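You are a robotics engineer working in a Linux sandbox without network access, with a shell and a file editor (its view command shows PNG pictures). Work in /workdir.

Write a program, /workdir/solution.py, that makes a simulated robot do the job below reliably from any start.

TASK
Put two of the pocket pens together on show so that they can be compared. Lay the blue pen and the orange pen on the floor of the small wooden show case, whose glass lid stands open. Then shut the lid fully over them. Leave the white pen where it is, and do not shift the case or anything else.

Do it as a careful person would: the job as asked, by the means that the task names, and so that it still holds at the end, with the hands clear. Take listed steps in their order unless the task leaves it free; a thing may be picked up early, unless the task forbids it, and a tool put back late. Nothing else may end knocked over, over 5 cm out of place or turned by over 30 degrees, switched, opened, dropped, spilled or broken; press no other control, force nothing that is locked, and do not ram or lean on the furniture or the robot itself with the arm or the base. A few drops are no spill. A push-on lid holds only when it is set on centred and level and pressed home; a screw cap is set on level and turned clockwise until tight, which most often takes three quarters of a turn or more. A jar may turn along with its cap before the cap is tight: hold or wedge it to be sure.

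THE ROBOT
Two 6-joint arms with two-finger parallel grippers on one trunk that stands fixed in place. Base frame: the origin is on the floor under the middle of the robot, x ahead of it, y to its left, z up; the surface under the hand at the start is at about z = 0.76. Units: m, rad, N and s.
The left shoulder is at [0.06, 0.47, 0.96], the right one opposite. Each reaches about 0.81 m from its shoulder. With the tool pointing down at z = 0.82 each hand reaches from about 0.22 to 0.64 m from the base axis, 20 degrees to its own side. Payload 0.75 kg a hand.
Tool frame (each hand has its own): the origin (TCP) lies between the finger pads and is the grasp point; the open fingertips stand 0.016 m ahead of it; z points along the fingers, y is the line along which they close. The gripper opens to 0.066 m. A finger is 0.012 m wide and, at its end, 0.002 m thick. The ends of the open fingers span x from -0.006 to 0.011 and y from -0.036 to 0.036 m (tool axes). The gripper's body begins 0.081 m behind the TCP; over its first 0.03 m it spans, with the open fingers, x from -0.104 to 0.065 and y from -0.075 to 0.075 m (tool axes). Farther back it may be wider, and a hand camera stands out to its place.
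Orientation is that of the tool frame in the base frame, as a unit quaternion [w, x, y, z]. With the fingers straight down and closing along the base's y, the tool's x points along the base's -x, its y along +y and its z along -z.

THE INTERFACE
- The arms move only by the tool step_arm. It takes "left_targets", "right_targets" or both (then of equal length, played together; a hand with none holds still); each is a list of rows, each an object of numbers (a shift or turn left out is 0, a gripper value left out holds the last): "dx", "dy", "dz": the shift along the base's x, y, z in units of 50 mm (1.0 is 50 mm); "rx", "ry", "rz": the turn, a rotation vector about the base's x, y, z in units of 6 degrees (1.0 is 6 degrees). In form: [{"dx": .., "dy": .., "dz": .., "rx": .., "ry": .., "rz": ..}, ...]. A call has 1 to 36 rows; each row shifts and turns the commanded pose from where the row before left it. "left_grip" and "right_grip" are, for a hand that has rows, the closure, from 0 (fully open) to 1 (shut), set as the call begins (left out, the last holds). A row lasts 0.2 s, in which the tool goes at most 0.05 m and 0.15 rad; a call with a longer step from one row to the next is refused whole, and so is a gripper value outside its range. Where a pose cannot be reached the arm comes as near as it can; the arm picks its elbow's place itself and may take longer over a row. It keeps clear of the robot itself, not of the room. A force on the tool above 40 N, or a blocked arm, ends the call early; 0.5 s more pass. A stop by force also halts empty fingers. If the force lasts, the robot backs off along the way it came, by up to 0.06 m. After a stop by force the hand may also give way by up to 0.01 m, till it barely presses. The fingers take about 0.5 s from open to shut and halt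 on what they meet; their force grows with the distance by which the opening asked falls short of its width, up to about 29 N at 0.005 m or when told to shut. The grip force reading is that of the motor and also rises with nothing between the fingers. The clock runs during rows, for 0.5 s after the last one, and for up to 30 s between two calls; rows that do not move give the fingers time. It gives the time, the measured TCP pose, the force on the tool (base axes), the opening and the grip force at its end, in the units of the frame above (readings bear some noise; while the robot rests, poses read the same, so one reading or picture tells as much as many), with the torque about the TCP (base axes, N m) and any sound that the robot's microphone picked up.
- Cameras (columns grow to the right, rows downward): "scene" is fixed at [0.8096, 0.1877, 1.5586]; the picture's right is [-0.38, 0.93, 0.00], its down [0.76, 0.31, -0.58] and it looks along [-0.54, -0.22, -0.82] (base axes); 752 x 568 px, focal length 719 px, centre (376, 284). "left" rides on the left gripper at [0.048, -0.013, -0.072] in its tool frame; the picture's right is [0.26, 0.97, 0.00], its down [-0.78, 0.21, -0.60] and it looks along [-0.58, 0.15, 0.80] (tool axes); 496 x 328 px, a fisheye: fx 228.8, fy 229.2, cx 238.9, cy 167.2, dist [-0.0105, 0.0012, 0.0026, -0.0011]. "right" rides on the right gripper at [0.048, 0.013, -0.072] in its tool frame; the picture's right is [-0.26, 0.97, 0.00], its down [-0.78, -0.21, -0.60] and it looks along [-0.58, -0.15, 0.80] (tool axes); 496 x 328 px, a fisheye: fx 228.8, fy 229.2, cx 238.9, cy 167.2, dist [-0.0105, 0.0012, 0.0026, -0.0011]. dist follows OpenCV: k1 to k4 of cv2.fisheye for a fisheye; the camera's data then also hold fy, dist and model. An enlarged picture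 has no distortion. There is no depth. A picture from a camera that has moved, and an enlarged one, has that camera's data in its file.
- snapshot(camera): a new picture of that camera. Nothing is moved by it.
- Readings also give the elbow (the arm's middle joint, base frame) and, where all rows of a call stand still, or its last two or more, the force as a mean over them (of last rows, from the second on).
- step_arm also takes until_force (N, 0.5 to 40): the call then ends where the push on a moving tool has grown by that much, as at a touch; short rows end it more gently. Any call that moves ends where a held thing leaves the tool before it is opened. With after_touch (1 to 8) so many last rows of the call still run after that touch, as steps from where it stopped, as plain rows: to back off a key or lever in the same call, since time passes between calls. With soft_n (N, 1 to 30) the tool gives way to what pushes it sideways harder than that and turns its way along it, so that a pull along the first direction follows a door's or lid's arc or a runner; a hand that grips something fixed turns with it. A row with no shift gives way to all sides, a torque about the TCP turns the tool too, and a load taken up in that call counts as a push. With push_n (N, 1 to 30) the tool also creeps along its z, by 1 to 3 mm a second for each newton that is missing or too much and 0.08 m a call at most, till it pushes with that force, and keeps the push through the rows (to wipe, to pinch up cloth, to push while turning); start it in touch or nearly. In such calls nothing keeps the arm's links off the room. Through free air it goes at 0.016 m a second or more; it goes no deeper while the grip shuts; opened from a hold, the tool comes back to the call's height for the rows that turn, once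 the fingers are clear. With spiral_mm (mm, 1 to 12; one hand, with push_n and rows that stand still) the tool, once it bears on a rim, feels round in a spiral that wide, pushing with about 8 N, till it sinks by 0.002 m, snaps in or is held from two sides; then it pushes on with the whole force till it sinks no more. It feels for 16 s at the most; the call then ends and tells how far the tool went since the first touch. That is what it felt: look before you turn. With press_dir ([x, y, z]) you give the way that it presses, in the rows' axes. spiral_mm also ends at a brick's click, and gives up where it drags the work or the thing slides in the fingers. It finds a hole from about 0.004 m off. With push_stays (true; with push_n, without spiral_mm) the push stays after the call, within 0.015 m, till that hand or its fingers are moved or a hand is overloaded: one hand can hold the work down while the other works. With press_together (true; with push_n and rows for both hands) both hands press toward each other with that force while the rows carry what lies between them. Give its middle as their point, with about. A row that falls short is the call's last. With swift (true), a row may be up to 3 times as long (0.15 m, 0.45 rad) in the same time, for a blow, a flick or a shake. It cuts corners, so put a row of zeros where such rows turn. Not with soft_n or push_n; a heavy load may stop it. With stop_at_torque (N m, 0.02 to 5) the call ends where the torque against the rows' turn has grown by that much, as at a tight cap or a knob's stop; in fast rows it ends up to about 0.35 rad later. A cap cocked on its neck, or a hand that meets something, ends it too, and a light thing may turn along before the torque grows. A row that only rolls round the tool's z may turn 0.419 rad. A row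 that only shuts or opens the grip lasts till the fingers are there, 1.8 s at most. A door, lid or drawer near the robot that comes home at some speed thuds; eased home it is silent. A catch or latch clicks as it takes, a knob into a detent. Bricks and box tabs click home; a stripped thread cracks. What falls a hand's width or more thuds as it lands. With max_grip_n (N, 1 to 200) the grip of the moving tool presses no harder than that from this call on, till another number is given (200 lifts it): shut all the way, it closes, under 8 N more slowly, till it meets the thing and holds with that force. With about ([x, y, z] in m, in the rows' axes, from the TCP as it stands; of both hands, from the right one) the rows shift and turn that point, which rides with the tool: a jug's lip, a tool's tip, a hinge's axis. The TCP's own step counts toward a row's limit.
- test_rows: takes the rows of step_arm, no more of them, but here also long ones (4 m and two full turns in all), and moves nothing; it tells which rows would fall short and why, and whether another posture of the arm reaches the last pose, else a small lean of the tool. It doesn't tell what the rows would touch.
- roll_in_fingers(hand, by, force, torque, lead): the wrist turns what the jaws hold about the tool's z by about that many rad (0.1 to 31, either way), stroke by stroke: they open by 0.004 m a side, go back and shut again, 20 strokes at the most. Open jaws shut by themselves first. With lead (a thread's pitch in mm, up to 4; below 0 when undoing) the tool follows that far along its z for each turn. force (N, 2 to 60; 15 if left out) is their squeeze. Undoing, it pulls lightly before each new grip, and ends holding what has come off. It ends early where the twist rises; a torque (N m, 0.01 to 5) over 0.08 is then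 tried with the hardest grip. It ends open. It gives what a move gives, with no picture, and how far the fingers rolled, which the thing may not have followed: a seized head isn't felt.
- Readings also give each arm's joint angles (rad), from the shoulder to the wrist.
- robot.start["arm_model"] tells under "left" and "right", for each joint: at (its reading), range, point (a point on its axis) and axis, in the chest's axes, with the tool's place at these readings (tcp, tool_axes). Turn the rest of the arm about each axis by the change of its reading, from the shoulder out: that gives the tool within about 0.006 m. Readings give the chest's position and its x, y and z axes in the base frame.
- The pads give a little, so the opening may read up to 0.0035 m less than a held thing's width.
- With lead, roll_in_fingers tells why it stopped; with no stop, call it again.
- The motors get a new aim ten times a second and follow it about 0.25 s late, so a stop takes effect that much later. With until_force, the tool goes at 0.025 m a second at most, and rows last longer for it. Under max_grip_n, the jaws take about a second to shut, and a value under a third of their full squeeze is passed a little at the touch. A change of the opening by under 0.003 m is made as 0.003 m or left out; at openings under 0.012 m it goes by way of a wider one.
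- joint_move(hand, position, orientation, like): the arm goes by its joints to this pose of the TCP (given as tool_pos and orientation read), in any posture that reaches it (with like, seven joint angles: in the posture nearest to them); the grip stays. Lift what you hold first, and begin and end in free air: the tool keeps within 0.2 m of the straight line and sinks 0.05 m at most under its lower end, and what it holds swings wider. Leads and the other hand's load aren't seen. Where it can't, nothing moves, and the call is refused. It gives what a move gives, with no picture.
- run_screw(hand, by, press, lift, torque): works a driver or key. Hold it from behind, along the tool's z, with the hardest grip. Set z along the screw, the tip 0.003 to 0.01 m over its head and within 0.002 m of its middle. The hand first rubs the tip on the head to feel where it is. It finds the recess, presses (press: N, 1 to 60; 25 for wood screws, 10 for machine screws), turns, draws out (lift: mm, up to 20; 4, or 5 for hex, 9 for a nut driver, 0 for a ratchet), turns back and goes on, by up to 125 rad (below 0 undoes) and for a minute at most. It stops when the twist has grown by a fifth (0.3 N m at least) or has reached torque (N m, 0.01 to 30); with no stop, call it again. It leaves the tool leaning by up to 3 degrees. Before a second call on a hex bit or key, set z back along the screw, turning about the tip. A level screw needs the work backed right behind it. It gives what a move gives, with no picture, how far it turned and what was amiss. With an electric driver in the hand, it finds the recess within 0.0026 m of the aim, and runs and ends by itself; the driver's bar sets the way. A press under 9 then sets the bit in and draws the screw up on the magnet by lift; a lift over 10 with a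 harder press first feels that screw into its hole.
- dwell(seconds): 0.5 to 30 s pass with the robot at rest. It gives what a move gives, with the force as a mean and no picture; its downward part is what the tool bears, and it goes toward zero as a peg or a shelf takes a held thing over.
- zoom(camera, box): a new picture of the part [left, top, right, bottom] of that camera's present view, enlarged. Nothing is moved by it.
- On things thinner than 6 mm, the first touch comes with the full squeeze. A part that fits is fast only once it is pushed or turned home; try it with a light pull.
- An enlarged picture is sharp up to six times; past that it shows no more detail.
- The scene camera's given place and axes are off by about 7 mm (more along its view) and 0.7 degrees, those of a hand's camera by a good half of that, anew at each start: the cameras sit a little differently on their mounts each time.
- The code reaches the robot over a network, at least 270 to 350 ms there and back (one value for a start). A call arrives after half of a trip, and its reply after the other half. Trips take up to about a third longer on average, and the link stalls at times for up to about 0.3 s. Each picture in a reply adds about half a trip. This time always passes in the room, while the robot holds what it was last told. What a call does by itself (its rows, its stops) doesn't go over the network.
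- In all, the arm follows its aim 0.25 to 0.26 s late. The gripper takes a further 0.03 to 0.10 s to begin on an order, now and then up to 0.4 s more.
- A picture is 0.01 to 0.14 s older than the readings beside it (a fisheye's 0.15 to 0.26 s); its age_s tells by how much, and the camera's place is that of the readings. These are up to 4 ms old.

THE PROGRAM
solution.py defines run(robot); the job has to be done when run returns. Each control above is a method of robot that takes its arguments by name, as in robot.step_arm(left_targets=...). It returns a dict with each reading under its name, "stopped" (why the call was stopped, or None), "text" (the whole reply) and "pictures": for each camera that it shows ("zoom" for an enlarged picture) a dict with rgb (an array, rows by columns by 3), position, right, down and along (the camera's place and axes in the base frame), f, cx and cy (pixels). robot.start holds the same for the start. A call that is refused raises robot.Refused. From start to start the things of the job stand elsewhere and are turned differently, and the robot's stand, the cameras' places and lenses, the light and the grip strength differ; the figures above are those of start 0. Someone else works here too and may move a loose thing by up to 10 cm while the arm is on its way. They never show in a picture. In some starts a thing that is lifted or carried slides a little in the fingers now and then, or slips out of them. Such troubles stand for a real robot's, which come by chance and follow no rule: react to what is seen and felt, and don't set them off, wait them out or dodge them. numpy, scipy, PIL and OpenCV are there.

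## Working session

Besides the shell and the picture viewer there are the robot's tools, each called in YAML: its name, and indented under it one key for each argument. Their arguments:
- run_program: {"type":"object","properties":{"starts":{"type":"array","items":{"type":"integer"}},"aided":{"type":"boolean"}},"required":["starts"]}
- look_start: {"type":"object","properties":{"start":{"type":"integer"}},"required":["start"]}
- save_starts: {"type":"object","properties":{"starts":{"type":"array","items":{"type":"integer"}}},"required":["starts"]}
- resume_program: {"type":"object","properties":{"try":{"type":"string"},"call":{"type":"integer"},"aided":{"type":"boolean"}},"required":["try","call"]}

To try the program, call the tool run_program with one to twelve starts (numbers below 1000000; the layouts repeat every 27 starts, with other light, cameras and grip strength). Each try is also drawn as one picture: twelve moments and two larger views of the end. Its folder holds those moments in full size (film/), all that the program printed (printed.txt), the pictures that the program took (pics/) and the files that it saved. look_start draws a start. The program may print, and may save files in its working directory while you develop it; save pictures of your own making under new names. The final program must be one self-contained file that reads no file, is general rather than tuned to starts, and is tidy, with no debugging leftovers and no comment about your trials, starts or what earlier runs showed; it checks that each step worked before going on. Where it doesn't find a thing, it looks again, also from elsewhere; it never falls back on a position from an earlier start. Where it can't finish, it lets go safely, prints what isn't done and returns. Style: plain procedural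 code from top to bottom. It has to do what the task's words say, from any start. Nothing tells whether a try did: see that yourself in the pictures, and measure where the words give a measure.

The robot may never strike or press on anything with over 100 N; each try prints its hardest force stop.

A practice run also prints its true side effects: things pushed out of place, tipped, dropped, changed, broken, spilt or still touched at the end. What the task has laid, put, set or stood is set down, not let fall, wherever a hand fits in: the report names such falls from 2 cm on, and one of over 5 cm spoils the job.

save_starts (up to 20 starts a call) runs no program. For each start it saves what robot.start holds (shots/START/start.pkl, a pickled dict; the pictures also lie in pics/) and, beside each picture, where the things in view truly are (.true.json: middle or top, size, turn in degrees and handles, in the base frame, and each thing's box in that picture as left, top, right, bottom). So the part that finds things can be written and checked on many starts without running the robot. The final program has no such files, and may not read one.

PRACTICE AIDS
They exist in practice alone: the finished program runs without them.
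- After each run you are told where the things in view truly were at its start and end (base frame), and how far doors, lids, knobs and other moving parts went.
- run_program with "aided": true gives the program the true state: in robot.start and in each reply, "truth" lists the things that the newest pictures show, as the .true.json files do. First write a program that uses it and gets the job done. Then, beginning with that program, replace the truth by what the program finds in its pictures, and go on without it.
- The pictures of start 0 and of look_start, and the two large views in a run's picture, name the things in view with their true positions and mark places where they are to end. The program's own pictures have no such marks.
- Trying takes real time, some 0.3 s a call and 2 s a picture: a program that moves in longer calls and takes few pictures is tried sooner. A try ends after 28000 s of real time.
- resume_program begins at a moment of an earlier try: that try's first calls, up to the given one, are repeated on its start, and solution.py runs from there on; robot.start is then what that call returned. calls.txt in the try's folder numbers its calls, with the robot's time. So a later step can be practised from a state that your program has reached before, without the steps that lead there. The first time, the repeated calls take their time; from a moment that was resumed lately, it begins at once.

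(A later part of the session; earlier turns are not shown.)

```bash
cd /workdir && cat src/b_vision.py
```

```text
# ---------------------------------------------------------------- pictures

def camera_pose(picture):
    return np.c_[picture["right"], picture["down"], picture["along"]], np.array(picture["position"])


def pixels(picture, camera, points):
    p = (points - camera[1]) @ camera[0]
    if picture.get("model") == "fisheye":
        radius = np.maximum(np.hypot(p[..., 0], p[..., 1]), 1e-9)
        angle = np.arctan2(radius, p[..., 2])
        scale = angle * np.polyval([*picture["dist"][::-1], 1], np.minimum(angle, 1.4) ** 2) / radius
    else:
        scale = 1 / np.maximum(p[..., 2], 1e-4)
    return np.stack([picture["cx"] + picture["f"] * scale * p[..., 0],
                     picture["cy"] + picture.get("fy", picture["f"]) * scale * p[..., 1]], -1)


def sample(image, uv):
    return map_coordinates(image, [uv[..., 1], uv[..., 0]], order=1, mode="nearest")


def picture_mask(picture, mount=None, opening=None):
    """1 where the picture shows the room, 0 on its border and, for a hand's camera, on the fingers."""
    rows, columns = picture["rgb"].shape[:2]
    mask = np.ones((rows, columns), np.uint8)
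    if mount is not None:
        for side in (-1, 1):
            uv = np.round(pixels(picture, mount, finger_sections(opening, side))).astype(np.int32)
            for near, far in zip(uv, uv[1:]):
                cv2.fillConvexPoly(mask, cv2.convexHull(np.r_[near, far]), 0)
        mask = cv2.erode(mask, np.ones((7, 7), np.uint8))
    if picture.get("model") == "fisheye":
        v, u = np.mgrid[:rows, :columns]
        mask[np.hypot(u - picture["cx"], v - picture["cy"]) > 1.03 * picture["f"]] = 0
    mask[:2] = mask[-2:] = mask[:, :2] = mask[:, -2:] = 0
    return mask.astype(np.float32)


def make_view(picture, camera, mask):
    """A picture with its camera's pose, its mask and its colours as shares of the table's colour."""
    rgb = cv2.GaussianBlur(picture["rgb"].astype(np.float32), (0, 0), 0.6)
    uv = pixels(picture, camera, grid(np.arange(0.28, 0.58, 0.006), span(0.36, 0.006), [TABLE]))
    uv = np.round(uv[sample(mask, uv) > 0.99]).astype(int)
    colours = rgb[uv[:, 1], uv[:, 0]] if len(uv) > 100 else rgb[mask > 0]
    brightness, warmth = colours.sum(1), colours[:, 0] / (colours[:, 2] + 1)
    colours = colours[(brightness >= 0.6 * np.percentile(brightness, 90)) & (warmth >= np.percentile(warmth, 20))]
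    wood = np.percentile(colours, 60, axis=0) if len(colours) else rgb.max((0, 1))
    return dict(picture, camera=camera, mask=mask, shares=(rgb / (wood + 1e-3)).astype(np.float32))


# ---------------------------------------------------------------- fitting a shape's edges to a picture

def hidden(boxes, eye, points):
    """Whether the line of sight through each point meets one of the boxes."""
    met = np.zeros(len(points), bool)
    for centre, axes, half in boxes:
        start, ray = (eye - centre) @ axes, (points - eye) @ axes
        ray[np.abs(ray) < 1e-9] = 1e-9
        a, b = (-half - start) / ray, (half - start) / ray
        met |= np.minimum(a, b).max(1) < np.maximum(a, b).min(1)
    return met


def outline(boxes, eye, others=()):
    """Points along the boxes' long edges that stand against the background, and the way out from each."""
    points, outward = [], []
    for centre, axes, half in boxes:
        e = (eye - centre) @ axes
        for k, si, sj in grid([0, 1, 2], [-1, 1], [-1, 1]):
            i, j = (k + 1) % 3, (k + 2) % 3
            if half[k] < 0.02 or (si * e[i] > half[i]) == (sj * e[j] > half[j]):
                continue
            along = span(half[k] - 0.005, 0.004)
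            p = np.zeros((len(along), 3))
            p[:, k], p[:, i], p[:, j] = along, si * half[i], sj * half[j]
            d = unit(np.cross(np.eye(3)[k], p - e))
            points.append(centre + p @ axes.T)
            outward.append(d * np.sign(d[:, i] * si + d[:, j] * sj)[:, None] @ axes.T)
    points, outward, every = np.vstack(points), np.vstack(outward), [*boxes, *others]
    free = ~hidden(every, eye, points + 0.002 * outward) & ~hidden(every, eye, points + 0.005 * outward)
    return points[free], outward[free]


def case_edges(eye, angle):
    """The case's outline (kind 0) and, under an open lid, the border of its felt (kind 1)."""
    lid = lid_bars(angle)
    p, d = outline([box([*-CASE_HALF, 0], [*CASE_HALF, RIM_Z]), *lid], eye)
    outer = ((p[:, 0] > 0.001 - CASE_HALF[0]) | (p[:, 2] > RIM_Z + 0.001)) & (p[:, 2] > 0.001)
    q, e = outline(case_walls(), eye, lid)
    inner = (np.abs(q[:, :2]) < FLOOR_HALF + 1e-4).all(1) & (angle > 60 * DEG)
    return np.r_[p[outer], q[inner]], np.r_[d[outer], e[inner]], np.repeat([0, 1], [outer.sum(), inner.sum()])


def case_images(view):
    """For each kind of edge, an image that is dark on the case's wood and bright beside it."""
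    shares = np.maximum(view["shares"], 0)
    felt = np.clip(0.65 * np.sqrt(shares[..., 2]) - 1.3 * np.sqrt(shares[..., 0]), -0.5, 0) + 0.5
    return [np.minimum(shares[..., 1:].min(2), 1), felt]


def finger_edges(eye):
    """The outline of the open fingers' ends."""
    points, outward = [], []
    for side in (-1, 1):
        corners = np.array([[0.0131, 0.02, -0.04], [0.0046, 0.004, 0], [0.0046, 0, 0], [-0.0046, 0, 0],
                            [-0.02, 0.0046, -0.04]])
        corners = (corners + [PAD_X, WIDE / 2, TIP_Z]) * [1, side, 1]
        for k, count, end in [(0, 14, 0.06), (2, 5, 0.15), (3, 10, 0.06)]:
            edge = corners[k + 1] - corners[k]
            p = corners[k] + np.linspace(end, 1 - end, count)[:, None] * edge
            d = unit(np.cross(edge, p - eye))
            points.append(p)
            outward.append(d * np.sign(((p - [0, side * (WIDE / 2 + 0.005), -0.01]) * d).sum(1))[:, None])
    return np.vstack(points), np.vstack(outward), np.zeros(sum(map(len, points)), int)


def sample_kinds(images, kinds, uv):
    values = np.zeros(uv.shape[:-1])
    for k, image in enumerate(images):
        values[kinds == k] = sample(image, uv[kinds == k])
    return values


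def edge_contrast(view, images, edges, camera, shifts, depth):
    """The mean contrast across a shape's edges for each shift of the shape."""
    points, outward, kinds = edges
    moved, out = points[:, None] + shifts, depth * outward[:, None]
    a, b = pixels(view, camera, moved + out), pixels(view, camera, moved - out)
    seen = sample(view["mask"], a) * sample(view["mask"], b)
    contrast = np.clip(sample_kinds(images, kinds, a) - sample_kinds(images, kinds, b), -0.3, 0.5)
    return (seen * contrast).sum(0) / (seen.sum(0) + 0.15 * len(points) + 1e-6)


def nearest_edges(view, images, kinds, uv, normals, reach):
    """How far along each normal the picture steps from dark to bright, whether it does, and whether it is in view."""
    steps = span(np.ceil(reach) + 2, 0.5)
    lines = uv[:, None] + steps[:, None] * normals[:, None]
    values, shown = sample_kinds(images, kinds, lines), sample(view["mask"], lines) > 0.99
    rise, steps, i = values[:, 6:] - values[:, :-6], steps[3:-3], np.arange(len(uv))
    merit = rise * np.exp(-0.25 * (steps / reach) ** 2) * (values[:, :-6] < 0.6) * shown[:, 6:] * shown[:, :-6]
    k = np.clip(merit.argmax(1), 1, len(steps) - 2)
    k = np.clip(k + np.argmax([rise[i, k - 1], rise[i, k], rise[i, k + 1]], 0) - 1, 1, len(steps) - 2)
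    a, b, c = rise[i, k - 1], rise[i, k], rise[i, k + 1]
    offsets = steps[k] + 0.5 * np.clip(0.5 * (a - c) / np.minimum(a - 2 * b + c, -1e-6), -1, 1)
    seen = sample(view["mask"], uv - 2 * normals) * sample(view["mask"], uv + 2 * normals) > 0.99
    return offsets, seen & (b > 0.1), seen


def fit_edges(view, images, edges_from, camera, prior, spread, reaches):
    """Move the camera, in the shape's frame, till the shape's edges lie on the picture's.

    Gives the camera, the number of edge points that fit and their share of those in view.
    """
    stiffness = 1 / np.repeat(spread, 3) ** 2
    for reach in reaches:
        points, outward, kinds = edges_from(camera[1])
        uv = pixels(view, camera, points)
        normals = unit(pixels(view, camera, points + 1e-4 * outward) - uv)
        offsets, found, seen = nearest_edges(view, images, kinds, uv, normals, reach)
        slopes = np.stack([((pixels(view, camera, points @ rotation(d[3:]).T + d[:3]) - uv) * normals).sum(1) / 1e-5
                           for d in 1e-5 * np.eye(6)], 1)
        turn = prior[0] @ camera[0].T
        drift, step = np.r_[prior[1] - turn @ camera[1], rotation_vector(turn)], np.zeros(6)
        for scale in (reach, reach / 2, max(1.2, reach / 3)):
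            weighted = slopes.T * found / (1 + ((offsets - slopes @ step) / scale) ** 2) ** 2 / 9
            step = np.linalg.solve(weighted @ slopes + np.diag(stiffness), weighted @ offsets - stiffness * drift)
        back = rotation(-step[3:])
        camera = back @ camera[0], back @ (camera[1] - step[:3])
    fitting = (found & (np.abs(offsets - slopes @ step) < 1.5)).sum()
    return camera, fitting, fitting / max(seen.sum(), 1)


def fit_mount(picture, rgb, mount):
    """A hand camera's true place on the gripper, from the open fingers, and the number of points that fit."""
    brightness = cv2.GaussianBlur(rgb.astype(np.float32).max(2), (0, 0), 0.6)
    images = [np.minimum(brightness / (np.percentile(brightness[:200, 100:400], 70) + 1), 1)]
    view, steps = dict(picture, mask=picture_mask(picture)), span(0.012, 0.0015)
    shifts = grid(steps, steps, steps)
    shift = shifts[edge_contrast(view, images, finger_edges(mount[1]), mount, shifts, 0.0012).argmax()]
    return fit_edges(view, images, finger_edges, (mount[0], mount[1] - shift), mount, [0.005, 0.004], [5, 4, 3, 3])[:2]


def in_case_frame(case, camera):
    return case["axes"].T @ camera[0], case["axes"].T @ (camera[1] - case["origin"])


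def search_case(view, case, half, step, turns):
    """The best match of the case within half of its given place: (contrast, case)."""
    images, shifts, best = case_images(view), grid(span(half[0], step), span(half[1], step), [0]), (-1, case)
    for turn in turns:
        turned = dict(case, axes=about_z(turn) @ case["axes"])
        camera = in_case_frame(turned, view["camera"])
        edges = [part[::2] for part in case_edges(camera[1], case["lid"])]
        contrast = edge_contrast(view, images, edges, camera, shifts, max(0.003, 0.7 * step))
        if contrast.max() > best[0]:
            best = contrast.max(), dict(turned, origin=case["origin"] + turned["axes"] @ shifts[contrast.argmax()])
    return best


def fit_case(view, case, half=0.03):
    """The camera's true pose in the frame of a case that stands near its given place, or None."""
    case = search_case(view, case, (half, half), 0.003, np.array([-4, 0, 4]) * DEG)[1]
    camera = in_case_frame(case, view["camera"])
    per_metre = view["f"] / np.linalg.norm(camera[1])
    reaches = [max(2.5, r * per_metre) for r in (0.008, 0.008, 0.006, 0.004, 0.003, 0.002, 0.002)]
    camera, fitting, share = fit_edges(view, case_images(view), lambda eye: case_edges(eye, case["lid"]),
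                                       camera, camera, [0.012, 0.05], reaches)
    return camera if fitting >= 50 and share >= 0.55 else None


def find_case(view):
    """The open case anywhere on the table before the robot, or None."""
    middle = dict(origin=np.array([0.42, 0.0, TABLE]), axes=np.eye(3), lid=LID_OPEN)
    case = search_case(view, middle, (0.18, 0.26), 0.008, span(32 * DEG, 8 * DEG))[1]
    fitted = fit_case(view, case, 0.012)
    if fitted is None:
        return None
    axes = view["camera"][0] @ fitted[0].T
    eye, sight = view["camera"][1], -axes @ fitted[1]
    return dict(case, origin=eye + sight * (TABLE - eye[2]) / sight[2], axes=about_z(rotation_vector(axes)[2]))


# ---------------------------------------------------------------- finding a pen

def colour_image(shares, colour):
    red, green, blue = np.moveaxis(shares, 2, 0)
    if colour == "white":
        return np.clip(np.minimum(blue - 1.08 * red, green - 0.75), 0, 0.2) * 2
    return np.clip(blue - 1.8 * red if colour == "blue" else red - 1.3 * blue, 0, 0.4)


def search_pen(view, colour, centre, half, case):
    """The level bar of this colour that stands out most within half of the centre: (contrast, place, heading).

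    The case's frame is left out, since its wood can look like the orange pen.
    """
    step, border = 0.002, 23
    xs, ys = span(half[0] + border * step, step), span(half[1] + border * step, step)
    places = centre + grid(xs, ys, [0]).reshape(len(xs), len(ys), 3)
    uv = pixels(view, view["camera"], places)
    frame = in_base_frame(case, case_walls() + lid_bars(case["lid"])) if case else []
    on_frame = hidden([(c, axes, size + 0.002) for c, axes, size in frame], view["camera"][1], places.reshape(-1, 3))
    seen = sample(view["mask"], uv)
    tint = sample(colour_image(view["shares"], colour), uv) * seen * ~on_frame.reshape(seen.shape)
    dx, dy = np.meshgrid(span(border * step, step), span(border * step, step), indexing="ij")
    inner = np.s_[border:-border, border:-border]
    best = (-1, centre, 0)
    for heading in np.arange(0, 180, 6) * DEG:
        along, across = dx * np.cos(heading) + dy * np.sin(heading), dy * np.cos(heading) - dx * np.sin(heading)
        means = []
        for middle, width, unseen in [(0, 0.004, 0.25), (-0.014, 0.004, 0.02), (0.014, 0.004, 0.02)]:
            band = ((np.abs(along) < 0.042) & (np.abs(across - middle) < width)).astype(np.float32)
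            total, area = (cv2.filter2D(a, -1, band, borderType=cv2.BORDER_CONSTANT) for a in (tint, seen))
            means.append(total / (area + unseen * band.sum()))
        contrast = (means[0] - np.maximum(means[1], means[2]))[inner]
        if contrast.max() > best[0]:
            best = contrast.max(), places[inner].reshape(-1, 3)[contrast.argmax()], heading
    return best


def pen_strip(view, centre, heading):
    """The view's colours and its mask on a level strip along a pen, in steps of a millimetre."""
    along, across = span(0.085, 0.001), span(0.013, 0.001)
    places = centre + along[:, None, None] * level(heading) + across[:, None] * level(heading + np.pi / 2)
    uv = pixels(view, view["camera"], places)
    shares = np.stack([sample(view["shares"][..., k], uv) for k in range(3)], -1)
    return along, across, shares, sample(view["mask"], uv) > 0.99


def pen_marks(view, centre, heading):
    """Places along a pen and how sharply its colour changes there, as at its cap, its slider and its tip."""
    along, across, shares, _ = pen_strip(view, centre, heading)
    change = np.gradient(np.log(shares[:, np.abs(across) < 0.0035] + 0.1), axis=0)
    return along, np.minimum(4 * np.linalg.norm(change, axis=2).mean(1), 1)


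def centre_line(view, colour, centre, heading):
    """Lay a line that runs roughly along a pen on the middle of its barrel."""
    for _ in range(3):
        along, across, shares, seen = pen_strip(view, centre, heading)
        tint = colour_image(shares, colour) * seen
        tint = (tint - tint[:, [0, -1]].max(1, keepdims=True)) * seen
        on = tint > max(0.03, 0.4 * np.percentile(tint, 93))
        rows = (on.sum(1) >= 4) & seen[:, 5:-5].all(1)
        if rows.sum() < 15:
            break
        middles = (across[on.argmax(1)] + across[::-1][on[:, ::-1].argmax(1)]) / 2
        for _ in range(2):
            slope, offset = np.polyfit(along[rows], middles[rows], 1)
            misfit = np.abs(middles - offset - slope * along)
            rows &= misfit <= max(0.001, np.percentile(misfit[rows], 75))
        centre, heading = centre + offset * level(heading + np.pi / 2), heading + np.arctan(slope)
        centre = centre + along[rows][[0, -1]].mean() * level(heading)
    return centre, heading


def match_pen(view, colour, centre, heading, ways, scales):
    """Slide a pen's pattern along a line, either way round and at these scales.

    Glare can whiten a facet, so the barrel is told by its most coloured one. The tip's end is told by the slider,
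    which shows on top of the barrel or, if the pen has rolled, beside it.
    """
    along, across, shares, seen = pen_strip(view, centre, heading)
    tint, on_pen = colour_image(shares, colour) * seen, np.abs(across) < 0.0065
    coloured = np.maximum(tint[:, on_pen].max(1) - tint[:, [0, -1]].max(1), 0)
    coloured = np.minimum(coloured / max(0.05, 0.6 * np.percentile(coloured, 90)), 1)
    shown = np.maximum(seen[:, on_pen].all(1), coloured)
    inner = shares[:, np.abs(across) < 0.0015].mean(1)
    unlike = np.minimum(*[np.linalg.norm(inner - shares[:, edge].mean(1), axis=1) for edge in ([0, 1], [-2, -1])])
    solid = np.minimum(unlike / 0.25, 1)
    odd = np.linalg.norm(shares - median_filter(shares, (31, 1, 1)), axis=2) * seen
    detail = np.minimum(odd[:, np.abs(across) < 0.0085].max(1) / 0.4, 1)
    tries = grid(span(0.035, 0.001), ways, scales)
    at = (along - tries[:, :1]) * tries[:, 1:2] / tries[:, 2:]
    barrel, plain, slider, whole = (np.clip(np.minimum(at - a, b - at) / 0.003 + 0.5, 0, 1)
                                    for a, b in (BARREL, PLAIN_PART, SLIDER, WHOLE_PEN))
    weight = 1 / ((centre + np.outer(along, level(heading)) - view["camera"][1]) ** 2).sum(1)
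    weight /= weight[len(along) // 2]
    misfit = (coloured - barrel) ** 2 @ (weight * shown) + 0.4 * (solid - whole) ** 2 @ (weight * seen.all(1))
    cost = misfit + 30 * (tries[:, 2] - 1) ** 2
    best = min((np.where(tries[:, 1] == way, cost, np.inf).argmin() for way in ways),
               key=lambda k: cost[k] + 2 * (plain[k] - slider[k]) @ ((detail - 0.4) * shown))
    shift, way, scale = tries[best]
    return dict(centre=centre + shift * level(heading), heading=heading + np.pi * (way < 0), scale=scale,
                seen=barrel[best] @ shown / barrel[best].sum(), misfit=misfit[best] / max(whole[best] @ (weight * shown), 1))


def find_pen(view, colour, centre, half, case):
    """A pen that lies with its axis at the centre's height: its middle, the heading of its tip and more; or None."""
    contrast, place, heading = search_pen(view, colour, centre + 0.003 * UP, half, case)
    if contrast < 0.06:
        return None
    if colour == "white":
        return dict(centre=place - 0.003 * UP, heading=heading)
    pen = match_pen(view, colour, *centre_line(view, colour, place, heading), [-1, 1], np.arange(0.76, 1.35, 0.02))
    pen.update(centre=pen["centre"] - 0.003 * UP, contrast=contrast,
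               likeness=2 * contrast - pen["misfit"] - abs(pen["scale"] - 1) / 2)
    return pen if pen["seen"] > 0.3 else None
```

```bash
cd /workdir && cat src/d_task.py
```

```text
# ---------------------------------------------------------------- looking

def hand_view(job, hand):
    """A new view from the hand's camera. Pictures of the open fingers also refine its place on the gripper."""
    arm, opening = job[hand], job["reply"][hand + "_opening"]
    picture = job["robot"].snapshot(camera=hand)["pictures"][hand]
    if opening > WIDE - 0.001 and arm["mount_points"] < 52:
        arm["brightest"] = np.maximum(arm["brightest"], picture["rgb"])
        mount, fitting = fit_mount(picture, arm["brightest"], arm["given_mount"])
        if fitting > arm["mount_points"]:
            arm.update(mount=mount, mount_points=fitting)
    place, axes = true_tool(job, hand)
    camera = axes @ arm["mount"][0], place + axes @ arm["mount"][1]
    return make_view(picture, camera, picture_mask(picture, arm["mount"], opening))


def scene_view(job):
    picture = job["robot"].snapshot(camera="scene")["pictures"]["scene"]
    return make_view(picture, camera_pose(picture), picture_mask(picture))


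def overviews(job):
    """Views of the table: the scene camera's, before and after the arms make way, then the hands' from high up."""
    yield scene_view(job)
    for hand in SIDE:
        park(job, hand)
    yield scene_view(job)
    for x, y in [(0.33, 0.2), (0.33, 0.03), (0.29, 0.32), (0.42, 0.15)]:
        for hand, side in SIDE.items():
            park(job, other(hand))
            move(job, hand, [np.array([x, side * y, TABLE + 0.23, 0, -5 * DEG, 0])], 0.15)
            yield hand_view(job, hand)


def set_case(job, case):
    job["case"] = case
    job["left"]["calibrated"] = job["right"]["calibrated"] = False


def watch_case(job):
    """Make sure that the case hasn't been moved, if the scene camera can see it past the arm."""
    case, before = find_case(scene_view(job)), job["case"]
    if case and (np.linalg.norm(case["origin"] - before["origin"]) > 0.012
                 or abs(rotation_vector(case["axes"] @ before["axes"].T)[2]) > 3 * DEG):
        set_case(job, case)
        raise RuntimeError("the case has been moved")


def survey(job, colours):
    """Find the case and the pens of these colours, from as many views as it takes to be sure of them."""
    best, job["hand"] = {colour: PLAUSIBLE for colour in colours if colour not in job["pens"]}, None
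    for view in overviews(job):
        if not job["case"]:
            set_case(job, find_case(view))
        if not job["case"]:
            continue
        for colour in best:
            pen = find_pen(view, colour, np.array([0.42, 0, TABLE + PEN_HALF[2]]), (0.21, 0.42), job["case"])
            if pen and pen["likeness"] > best[colour]:
                job["pens"][colour], best[colour] = pen, pen["likeness"]
        if min(best.values(), default=1) > SURE:
            return
    if not job["case"]:
        raise RuntimeError("the open case is nowhere to be seen")
    if colours and not set(colours) & set(job["pens"]):
        raise RuntimeError(f"the {colours[0]} pen is nowhere to be seen")


def other(hand):
    return "left" if hand == "right" else "right"


def case_pose(job, hand, place, lean, roll):
    """The pose at a place in the case's frame that looks along the hinge and is tipped by roll away from the lid."""
    case = job["case"]
    heading = rotation_vector(case["axes"])[2] - SIDE[hand] * 90 * DEG
    return np.r_[case["origin"] + case["axes"] @ place, heading, lean, SIDE[hand] * roll]


def go_over_case(job, hand, back):
    """Take the open hand to where its camera sees the whole case, and give that view."""
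    poses = [case_pose(job, hand, [-0.025 - back, SIDE[hand] * (0.04 + back), 0.115 + back], lean, lean)
             for lean in np.arange(10, 36, 5) * DEG]
    travel(job, hand, max(poses, key=lambda pose: min(spare_reach(job, hand, [pose]), 0.01)), tolerance=0.01)
    set_opening(job, hand, WIDE)
    return hand_view(job, hand)


def calibrate(job, hand, view, half):
    """Measure the error of the tool's reading against the case, which the view shows; False if it doesn't."""
    arm, case = job[hand], job["case"]
    fitted = fit_case(view, case, half)
    if fitted is None:
        return False
    camera = case["axes"] @ fitted[0], case["origin"] + case["axes"] @ fitted[1]
    axes = camera[0] @ arm["mount"][0].T
    read_place, read_axes = read_tool(job, hand)
    arm.update(turn=axes @ read_axes.T, shift=camera[1] - axes @ arm["mount"][1] - read_place, calibrated=True)
    if not job[other(hand)]["calibrated"]:
        job[other(hand)]["shift"] = arm["shift"] * [1, 1, 0]
    view["camera"] = camera
    return True


def lies_on_floor(case, pen):
    line = (pen_line(pen["centre"], pen["heading"]) - case["origin"]) @ case["axes"]
    return (np.abs(line[:, :2]) < FLOOR_HALF + 0.002).all() and abs(pen["scale"] - 1) < 0.07


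def note_perch(case, eye, pen):
    """If the pen shows in front of the rim's top, it rests on it: note the point of the rim under it."""
    along = pen["scale"] * np.array(sorted(span(0.052, 0.002), key=abs))
    rays = pen["centre"] + np.outer(along, level(pen["heading"])) - eye
    in_rim, on_axis = (eye + rays * (TABLE + RIM_Z + height - eye[2]) / rays[0, 2] for height in (-0.002, PEN_HALF[2]))
    over = np.min([box_distance(in_rim, *wall) for wall in in_base_frame(case, case_walls())], 0) < -0.0015
    if over.any():
        pen.update(centre=on_axis[0], perch=on_axis[over][0] - PEN_HALF[2] * UP)


def loose_colours(job):
    return [colour for colour in COLOURS if not job["pens"].get(colour, {}).get("laid")]


def inspect_case(job, hand):
    """Look into the open case: calibrate the hand by it and note which pens lie well on its floor."""
    park(job, other(hand))
    watch_case(job)
    for back in (0, 0.03):
        view = go_over_case(job, hand, back)
        if calibrate(job, hand, view, 0.06):
            break
    else:
        set_case(job, None)
        raise RuntimeError("the open case is not where it was")
    case, pens = job["case"], job["pens"]
    for colour in COLOURS:
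        pen = find_pen(view, colour, case["origin"] + (FLOOR_Z + PEN_HALF[2]) * UP, (0.1, 0.11), case)
        if pen and pen["misfit"] < 0.2 and pen["contrast"] > 0.09 and np.linalg.norm(pen["centre"] - case["origin"]) < 0.1:
            pens[colour] = dict(pen, laid=lies_on_floor(case, pen) and pens.get(colour, {}).get("laid", True))
            if not pens[colour]["laid"]:
                note_perch(case, view["camera"][1], pens[colour])
        elif colour not in loose_colours(job):
            del pens[colour]
    loose = loose_colours(job)
    laid = sorted((pens[colour] for colour in COLOURS if colour not in loose), key=lambda pen: -pen["scale"])
    if len(laid) == 2:
        laid[0]["laid"] = box_distance(pen_line(laid[0]["centre"], laid[0]["heading"]), *pen_box(laid[1])).min() > 0.001
    elif laid:
        laid[0]["laid"] = max(plan_laying(job, each, loose[0], 15 * DEG)[0] for each in SIDE) > -0.015


# ---------------------------------------------------------------- choosing how to hold a pen

def on_support(pose, offset):
    """From the point under a pen's middle to the pose that holds it offset nearer, the fingertips touching down."""
    axes = tool_axes(pose)
    tips = grid(PAD_X + span(0.0046, 0.0046), [-0.008, 0.008], [TIP_Z])
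    height = -(tips @ axes[2]).min()
    pad = axes @ [PAD_X, 0, (PEN_HALF[2] - height - PAD_X * axes[2, 0]) / axes[2, 2]]
    return np.r_[pose[:3] + PEN_HALF[2] * UP - offset * level(pose[3]) - pad, pose[3:]]


def grip_pose(job, pen, heading, lean, roll, offset):
    """The pose that grips the pen. One that rests on the rim is gripped there, or lower down beside the rim."""
    heading += wrap(pen["heading"] - heading, np.pi)
    if "perch" in pen:
        inward = level(heading) * np.sign((pen["centre"] - pen["perch"]) @ level(heading) + 1e-9)
        return on_support(np.r_[pen["perch"] + max(offset, 0) * (inward - 0.6 * UP), heading, lean, roll], 0)
    height = support(job, pen["centre"] - offset * level(heading))
    return on_support(np.r_[pen["centre"][:2], height, heading, lean, roll], offset)


def look_pose(grip):
    return grip + np.r_[-0.07 * tool_axes(grip)[:, 2] - 0.025 * level(grip[3]), 0, 0, 0]


def merit(gap, reach):
    """Room round the hand and spare reach count up to what is enough; a lack of either counts heavily."""
    return min(gap, 0.008) + 0.2 * min(reach, 0.03) + 4 * min(gap, 0) + 4 * min(reach, 0)


def plan_laying(job, hand, colour, lean):
    """Where on the floor to lay the pen, with the hand tipped away from the lid as far as need be: (merit, pose).

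    The first pen goes near the front wall, which leaves the most room for the second.
    """
    boxes, points, plans = obstacles(job, hand, COLOURS), hand_points(RELEASE_OPENING), []
    laid = [pen_box(pen) for name, pen in job["pens"].items() if name != colour and pen.get("laid")]
    for x, roll in grid(span(0.028, 0.004) if laid else [-0.02, -0.018], np.arange(-5, 31, 5) * DEG):
        spot = case_pose(job, hand, [x, SIDE[hand] * 0.003, FLOOR_Z], lean, roll)
        pose = on_support(spot, GRIP_OFFSET)
        poses = [pose, raised(pose, CARRY_HEIGHT)]
        gap = clearance(poses, points, boxes)
        if laid:
            line = pen_line(spot[:3] + PEN_HALF[2] * UP, spot[3])
            gap = min(gap, clearance([pose], points, laid) + 0.006, box_distance(line, *laid[0]).min() - 0.009)
        plans.append((merit(gap, spare_reach(job, hand, poses)) - 0.02 * abs(roll), spot))
    return max(plans, key=lambda plan: plan[0])


def plan_grip(job, hand, colour):
    """The best way for this hand to take the pen so that it can also lay it: (merit, (heading, lean, roll, offset))."""
    pen, boxes, plans = job["pens"][colour], obstacles(job, hand, [colour]), []
    narrow, wide = hand_points(PICK_OPENING), hand_points(WIDE)
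    headings = [usable_heading(hand, pen["heading"] + turn) for turn in (0, np.pi)]
    for lean in np.array([5, 15, 22, 30]) * DEG:
        laying = plan_laying(job, hand, colour, lean)[0]
        for heading, roll, extra in grid(headings, span(20 * DEG, 10 * DEG), [0, 0.015, -0.015]):
            way = heading, lean, roll, GRIP_OFFSET + extra
            grip = grip_pose(job, pen, *way)
            gap = min(clearance([grip, raised(grip, CARRY_HEIGHT)], narrow, boxes), clearance([look_pose(grip)], wide, boxes))
            cost = 0.004 * abs(lean - 15 * DEG) + 0.015 * abs(roll) + 0.2 * abs(extra) + 0.001 * abs(heading + SIDE[hand] * 1.2)
            plans.append((laying + merit(gap, spare_reach(job, hand, [grip, look_pose(grip)])) - cost, way))
    return max(plans)


# ---------------------------------------------------------------- the steps of the job

def look_for_pen(job, hand, colour, half):
    """Find the pen again near where it was, and the white one if it lies near; gives how far the pen has moved."""
    view, before = hand_view(job, hand), job["pens"].pop(colour)
    centre = np.r_[before["centre"][:2], support(job, before["centre"]) + PEN_HALF[2]]
    pen = find_pen(view, colour, centre, (half, half), job["case"])
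    if pen is None or pen["likeness"] < (SURE if np.linalg.norm(pen["centre"] - centre) > 0.04 else PLAUSIBLE):
        raise RuntimeError(f"the {colour} pen is not where it was")
    if pen["seen"] > 0.95 and abs(pen["scale"] - 1) < 0.2:
        pen["centre"][:2] += (1 - 1 / pen["scale"]) * (view["camera"][1] - pen["centre"])[:2]
    job["pens"][colour] = pen
    if half > 0.1:
        job["pens"].pop("white", None)
        white = find_pen(view, "white", pen["centre"], (half, half), job["case"])
        if white:
            job["pens"]["white"] = white
    return np.linalg.norm(pen["centre"] - before["centre"]) + 0.05 * abs(wrap(pen["heading"] - before["heading"], np.pi))


def holding(job, hand):
    return 0.004 < job["reply"][hand + "_opening"] < 0.017


def take_hold(job, hand, colour):
    """Shut the fingers on the pen and note the hold: its pose, its offset and whether the tip points away."""
    set_opening(job, hand, 0)
    pen, here = job["pens"].pop(colour), present_pose(job, hand)
    if not 0.008 < job["reply"][hand + "_opening"] < 0.017:
        raise RuntimeError(f"the fingers missed the {colour} pen")
    at_middle = on_support(np.r_[pen["centre"], here[3:]], 0)
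    job[hand]["hold"] = dict(pose=here, offset=(at_middle - here)[:3] @ level(here[3]),
                             tip=np.sign(np.cos(pen["heading"] - here[3])))


def choose_grip(job, hand, colour):
    value, way = plan_grip(job, hand, colour)
    if value < -0.03:
        del job["pens"][colour]
        raise RuntimeError(f"the {hand} hand can't get at the {colour} pen")
    return way


def pick_up(job, hand, colour):
    """Go to the pen, looking again on the way, and grip it where it lies."""
    for _ in range(4):
        way = choose_grip(job, hand, colour)
        look = look_pose(grip_pose(job, job["pens"][colour], *way))
        if distance(present_pose(job, hand), look) < 0.02:
            break
        travel(job, hand, look, tolerance=0.008)
        look_for_pen(job, hand, colour, 0.13)
    set_opening(job, hand, PICK_OPENING)
    grip = grip_pose(job, job["pens"][colour], *way)
    for _ in range(3):
        travel(job, hand, raised(grip, HOVER_HEIGHT), speed=0.08, tolerance=0.002)
        if look_for_pen(job, hand, colour, 0.04) > 0.025:
            raise RuntimeError(f"the {colour} pen has moved")
        grip = grip_pose(job, job["pens"][colour], *way)
        if distance(raised(grip, HOVER_HEIGHT), present_pose(job, hand)) < 0.008:
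            break
    if touch_down(job, hand, grip) > 0.016:
        raise RuntimeError(f"the fingers came down on something beside the {colour} pen")
    take_hold(job, hand, colour)


def take_off_rim(job, hand, colour):
    """Grip the pen where it rests on the case's rim and set it down on the table."""
    grip = grip_pose(job, job["pens"][colour], *choose_grip(job, hand, colour))
    set_opening(job, hand, PICK_OPENING)
    travel(job, hand, raised(grip, HOVER_HEIGHT), speed=0.08, tolerance=0.002)
    touch_down(job, hand, grip, 0)
    take_hold(job, hand, colour)
    let_go(job, hand)


def hold_pose(hold):
    """The hand's pose if the held pen lay along x over the origin."""
    return on_support(np.array([0, 0, 0, 0, hold["pose"][4], 0]), hold["offset"])


def load_points(hold):
    pose = hold_pose(hold)
    return (grid(span(0.07, 0.01), [0], [PEN_HALF[2]]) - pose[:3]) @ tool_axes(pose)


def as_held(arm, view):
    """The hand's view in the frame in which the held pen lies along x."""
    pose = hold_pose(arm["hold"])
    return dict(view, camera=(tool_axes(pose) @ arm["mount"][0], pose[:3] + tool_axes(pose) @ arm["mount"][1]))


def measure_hold(job, hand, colour):
    """Measure how far along the pen the fingers are, and note the pen's marks as the hand's camera sees them."""
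    arm, view = job[hand], hand_view(job, hand)
    arm["hold"]["offset"] += match_pen(as_held(arm, view), colour, PEN_TOP, 0, [arm["hold"]["tip"]], [1])["centre"][0]
    arm["hold"]["marks"] = pen_marks(as_held(arm, view), PEN_TOP, 0)[1]


def check_hold(job, hand, colour):
    """Make sure that the pen is still held; gives how far its marks have moved, if it has slid or tipped, else 0."""
    if not holding(job, hand):
        raise RuntimeError(f"the {colour} pen has slipped out")
    hold = job[hand]["hold"]
    along, marks = pen_marks(as_held(job[hand], hand_view(job, hand)), PEN_TOP, 0)
    free = (np.abs(along) < 0.062) & (np.abs(along + hold["offset"]) > 0.009)
    slide = max(span(0.025, 0.001), key=lambda shift: np.corrcoef(
        hold["marks"][free], np.interp(along[free] + shift, along, marks))[0, 1] - 2 * abs(shift))
    return slide if abs(slide) > 0.0055 else 0


def lay_in_case(job, hand, colour):
    """Carry the held pen low over the table into the case, set it on the floor and let go."""
    hold = job[hand]["hold"]
    measure_hold(job, hand, colour)
    settle(job, hand, [raised(hold["pose"], CARRY_HEIGHT + TABLE - support(job, hold["pose"][:3]))], 0.05, 0.003)
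    watch_case(job)
    if check_hold(job, hand, colour):
        raise RuntimeError(f"the {colour} pen has shifted in the fingers")
    spot = plan_laying(job, hand, colour, hold["pose"][4])[1]
    travel(job, hand, raised(on_support(spot, hold["offset"]), CARRY_HEIGHT - FLOOR_Z), load_points(hold), 0.06, 0.002)
    watch_case(job)
    hold["offset"] += check_hold(job, hand, colour)
    if touch_down(job, hand, on_support(spot, hold["offset"])) > 0.008:
        raise RuntimeError("the hand came down on something in the case")
    del job[hand]["hold"]
    release(job, hand)


def release(job, hand):
    """Open just wide enough and draw the fingers up, clear of the case's rim."""
    set_opening(job, hand, max(RELEASE_OPENING, job["reply"][hand + "_opening"]))
    here = present_pose(job, hand)
    move(job, hand, [here + np.r_[-0.02 * tool_axes(here)[:, 2] + 0.03 * UP, 0, 0, 0]], 0.05)


def lid_pose(job, hand, tilts, angle, across):
    """The pose that has the lid's tab, at this angle, between the fingers and so far across toward the far one.

    The finger under the tab only ever draws back: if it advanced, the tab would catch on it and push the case.
    """
    lean, first_roll, last_roll = tilts
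    roll = np.interp(angle, np.array([20, 56, 90]) * DEG, [last_roll, 30 * DEG, first_roll])
    last_overlap = min(0.0072 / np.sin(last_roll), (WIDE * np.sin(last_roll) - 0.01) / np.cos(last_roll)) / np.cos(lean)
    overlap = np.interp(angle, np.array([0, 50, 59]) * DEG, [min(last_overlap, 0.014), 0.018, 0.02])
    pose = case_pose(job, hand, HINGE + lid_axes(angle) @ [TAB_END, 0, 0.003], lean, roll)
    pose[:3] -= tool_axes(pose) @ [PAD_X, SIDE[hand] * across, TIP_Z - overlap]
    return pose


def lid_stages(job, hand, tilts):
    """Openings and poses: straddle the tab, tip the lid over, lower it on the near finger, slide from under it."""
    def arc(across, *angles):
        return [lid_pose(job, hand, tilts, angle * DEG, across) for angle in angles]

    straddle, shut = arc(0.018, 100)[0], arc(-WIDE / 2, 0)[0]
    aside = shut - np.r_[0.005 * job["case"]["axes"][:, 0], 0, 0, 0]
    clear = aside - np.r_[0.003 * job["case"]["axes"][:, 0] + 0.022 * tool_axes(shut)[:, 2], 0, 0, 0]
    return [(WIDE, [raised(straddle, 0.04)]),
            (WIDE, [straddle] + arc(0.031, 97, 92, 86)),
            (0.028, arc(0.012, 75) + arc(-0.014, 59)),
            (WIDE, arc(-WIDE / 2, 46, 39, 32, 25)),
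            (WIDE, arc(-WIDE / 2, 18, 12)),
            (WIDE, arc(-WIDE / 2, 6, 0)),
            (WIDE, [aside, clear, raised(clear, 0.04)])]


def plan_lid(job, hand):
    """The stages with the flattest finger under the tab that the beam and the arm's reach allow: (merit, stages)."""
    plans, points = [], hand_points(WIDE)
    for tilts in grid([5, 15, 22, 30], [10, 20, 30], np.arange(15, 36, 2.5)) * DEG:
        stages = lid_stages(job, hand, tilts)
        poses = [pose for _, way in stages for pose in way]
        gap, reach = clearance(poses[-9:], points, [beam(job, hand)]), spare_reach(job, hand, poses)
        plans.append((merit(gap + 0.01, reach) + tilts @ [-0.008, -0.006, 0.015], stages))
    return max(plans, key=lambda plan: plan[0])


def shut_lid(job, hand):
    """Ease the lid shut, then look at what angle it stands."""
    (_, (above,)), *stages = plan_lid(job, hand)[1]
    travel(job, hand, above)
    watch_case(job)
    try:
        for opening, poses in stages:
            set_opening(job, hand, opening)
            move(job, hand, poses, 0.04)
    except RuntimeError as trouble:
        print("Letting go of the lid:", trouble)
        set_opening(job, hand, WIDE)
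        release(job, hand)
    job["case"]["lid"] = LID_ANGLES[1]
    view = go_over_case(job, hand, 0)
    job["case"]["lid"] = max(LID_ANGLES, key=lambda angle: search_case(view, dict(job["case"], lid=angle),
                                                                       (0.006, 0.006), 0.002, [0])[0])


def carry_back(job, hand, hold):
    """Take the held pen over a free spot of the table near where it was picked up, no nearer to the table's edge."""
    here, load, height = present_pose(job, hand), load_points(hold), hold["pose"][2] + CARRY_HEIGHT
    settle(job, hand, [raised(here, height - here[2])], 0.05, 0.003)
    points, boxes, spots = np.r_[hand_points(PICK_OPENING), load], obstacles(job, hand), []
    for shift in grid(np.arange(0, 0.13, 0.03), span(0.24, 0.03)):
        pose = np.r_[hold["pose"][:2] + shift, TABLE + TIP_Z, hold["pose"][3:]]
        value = merit(clearance([pose], points, boxes) - 0.012, spare_reach(job, hand, [pose]))
        spots.append((value - 0.05 * np.linalg.norm(shift) - 0.05 * shift[0], raised(pose, height - pose[2])))
    travel(job, hand, max(spots, key=lambda spot: spot[0])[1], load, 0.06)


def let_go(job, hand):
    """Set down whatever the hand holds and draw it back from the table."""
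    hold = job[hand].pop("hold", None)
    if holding(job, hand):
        if hold:
            carry_back(job, hand, hold)
        here = present_pose(job, hand)
        touch_down(job, hand, raised(here, TABLE + TIP_Z - here[2]))
    if present_pose(job, hand)[2] < TABLE + 0.09:
        release(job, hand)


def next_step(job):
    """Do the next thing that isn't done: lay a pen and check it, or shut the lid."""
    loose = loose_colours(job)
    if not job["case"] or not set(loose) <= set(job["pens"]):
        survey(job, loose)
    if not loose:
        hand = max(SIDE, key=lambda hand: plan_lid(job, hand)[0] + 0.004 * (hand == job["hand"]))
    else:
        colour = max((colour for colour in loose if colour in job["pens"]),
                     key=lambda colour: support(job, job["pens"][colour]["centre"]))
        hand = max(SIDE, key=lambda hand: plan_grip(job, hand, colour)[0])
    if hand != job["hand"] or not job[hand]["calibrated"]:
        job["hand"] = hand
        inspect_case(job, hand)
    if loose_colours(job) != loose:
        return
    if not loose:
        shut_lid(job, hand)
    elif "perch" in job["pens"][colour]:
        take_off_rim(job, hand, colour)
    else:
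        pick_up(job, hand, colour)
        lay_in_case(job, hand, colour)
        inspect_case(job, hand)


def run(robot):
    job = dict(robot=robot, reply=robot.start, case=None, pens={}, hand=None)
    for hand in SIDE:
        picture, (place, axes) = robot.start["pictures"][hand], read_tool(job, hand)
        camera = camera_pose(picture)
        mount = axes.T @ camera[0], axes.T @ (camera[1] - place)
        job[hand] = dict(model=dict(robot.start["arm_model"][hand], chest=np.array(robot.start["chest position"])),
                         lead=np.zeros(6), shift=np.zeros(3), turn=np.eye(3), calibrated=False,
                         given_mount=mount, mount=mount, mount_points=20, brightest=picture["rgb"])
    for step in range(MOST_STEPS + 3):
        try:
            for hand in SIDE:
                let_go(job, hand)
            if step >= MOST_STEPS or (job["case"] and job["case"]["lid"] < 60 * DEG):
                for hand in SIDE:
                    park(job, hand)
                break
            next_step(job)
        except (RuntimeError, ValueError, robot.Refused) as trouble:
            print("Trying again:", trouble)
            job["hand"] = None
    undone = [f"the {colour} pen is not on the case's floor" for colour in loose_colours(job)]
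    if not job["case"] or job["case"]["lid"] > 0:
        undone.append("the lid is not shut")
    print("Not done: " + "; ".join(undone) if undone else "Both pens lie in the case and its lid is shut.")
```

```bash
cd /workdir && python3 -c "
from PIL import Image
import numpy as np
d='runs/030_start155/pics/'
fs=['050_scene','053_right','055_right','060_right','063_scene','075_right']
W=Image.new('RGB',(1500,1000))
for i,f in enumerate(fs):
    im=Image.open(d+f+'.png').convert('RGB')
    if 'scene' in f: im=im.crop((200,200,700,568))
    W.paste(im,((i%3)*500,(i//3)*400))
W.crop((0,0,1500,800)).save('/tmp/v155.png')
"; ls dev
```

```text
an1.py
an2.py
an3.py
an4.py
build.sh
clean.py
cs.py
ds.pkl
ds.py
e1.py
e2.py
ed.py
kin.py
lg.sh
lib0.py
m1.png
m2.png
m3.png
mkdrop.py
mklift.py
mkmove.py
mkpivot.py
mont.py
moved.py
mv.py
mvd.py
o9.txt
old3.py
plot.py
sm.py
smoke.py
summ.py
t1.py
t10.py
t11.py
t12.py
t13.py
t14.py
t15.py
t16.py
t17.py
t18.py
t19.py
t2.py
t20.py
t21.py
t22.py
t23.py
t24.py
t25.py
t26.py
t27.py
t3.py
t30.py
t31.py
t32.py
t33.py
t34.py
t35.py
t4.py
t40.py
t41.py
t42.py
t43.py
t44.py
t45.py
t46.py
t47.py
t48.py
t49.py
t5.py
t50.py
t51.py
t52.py
t53.py
t54.py
t55.py
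t56.py
t57.py
t58.py
t59.py
t6.py
t60.py
t61.py
t7.py
t8.py
t9.py
vis.py
```

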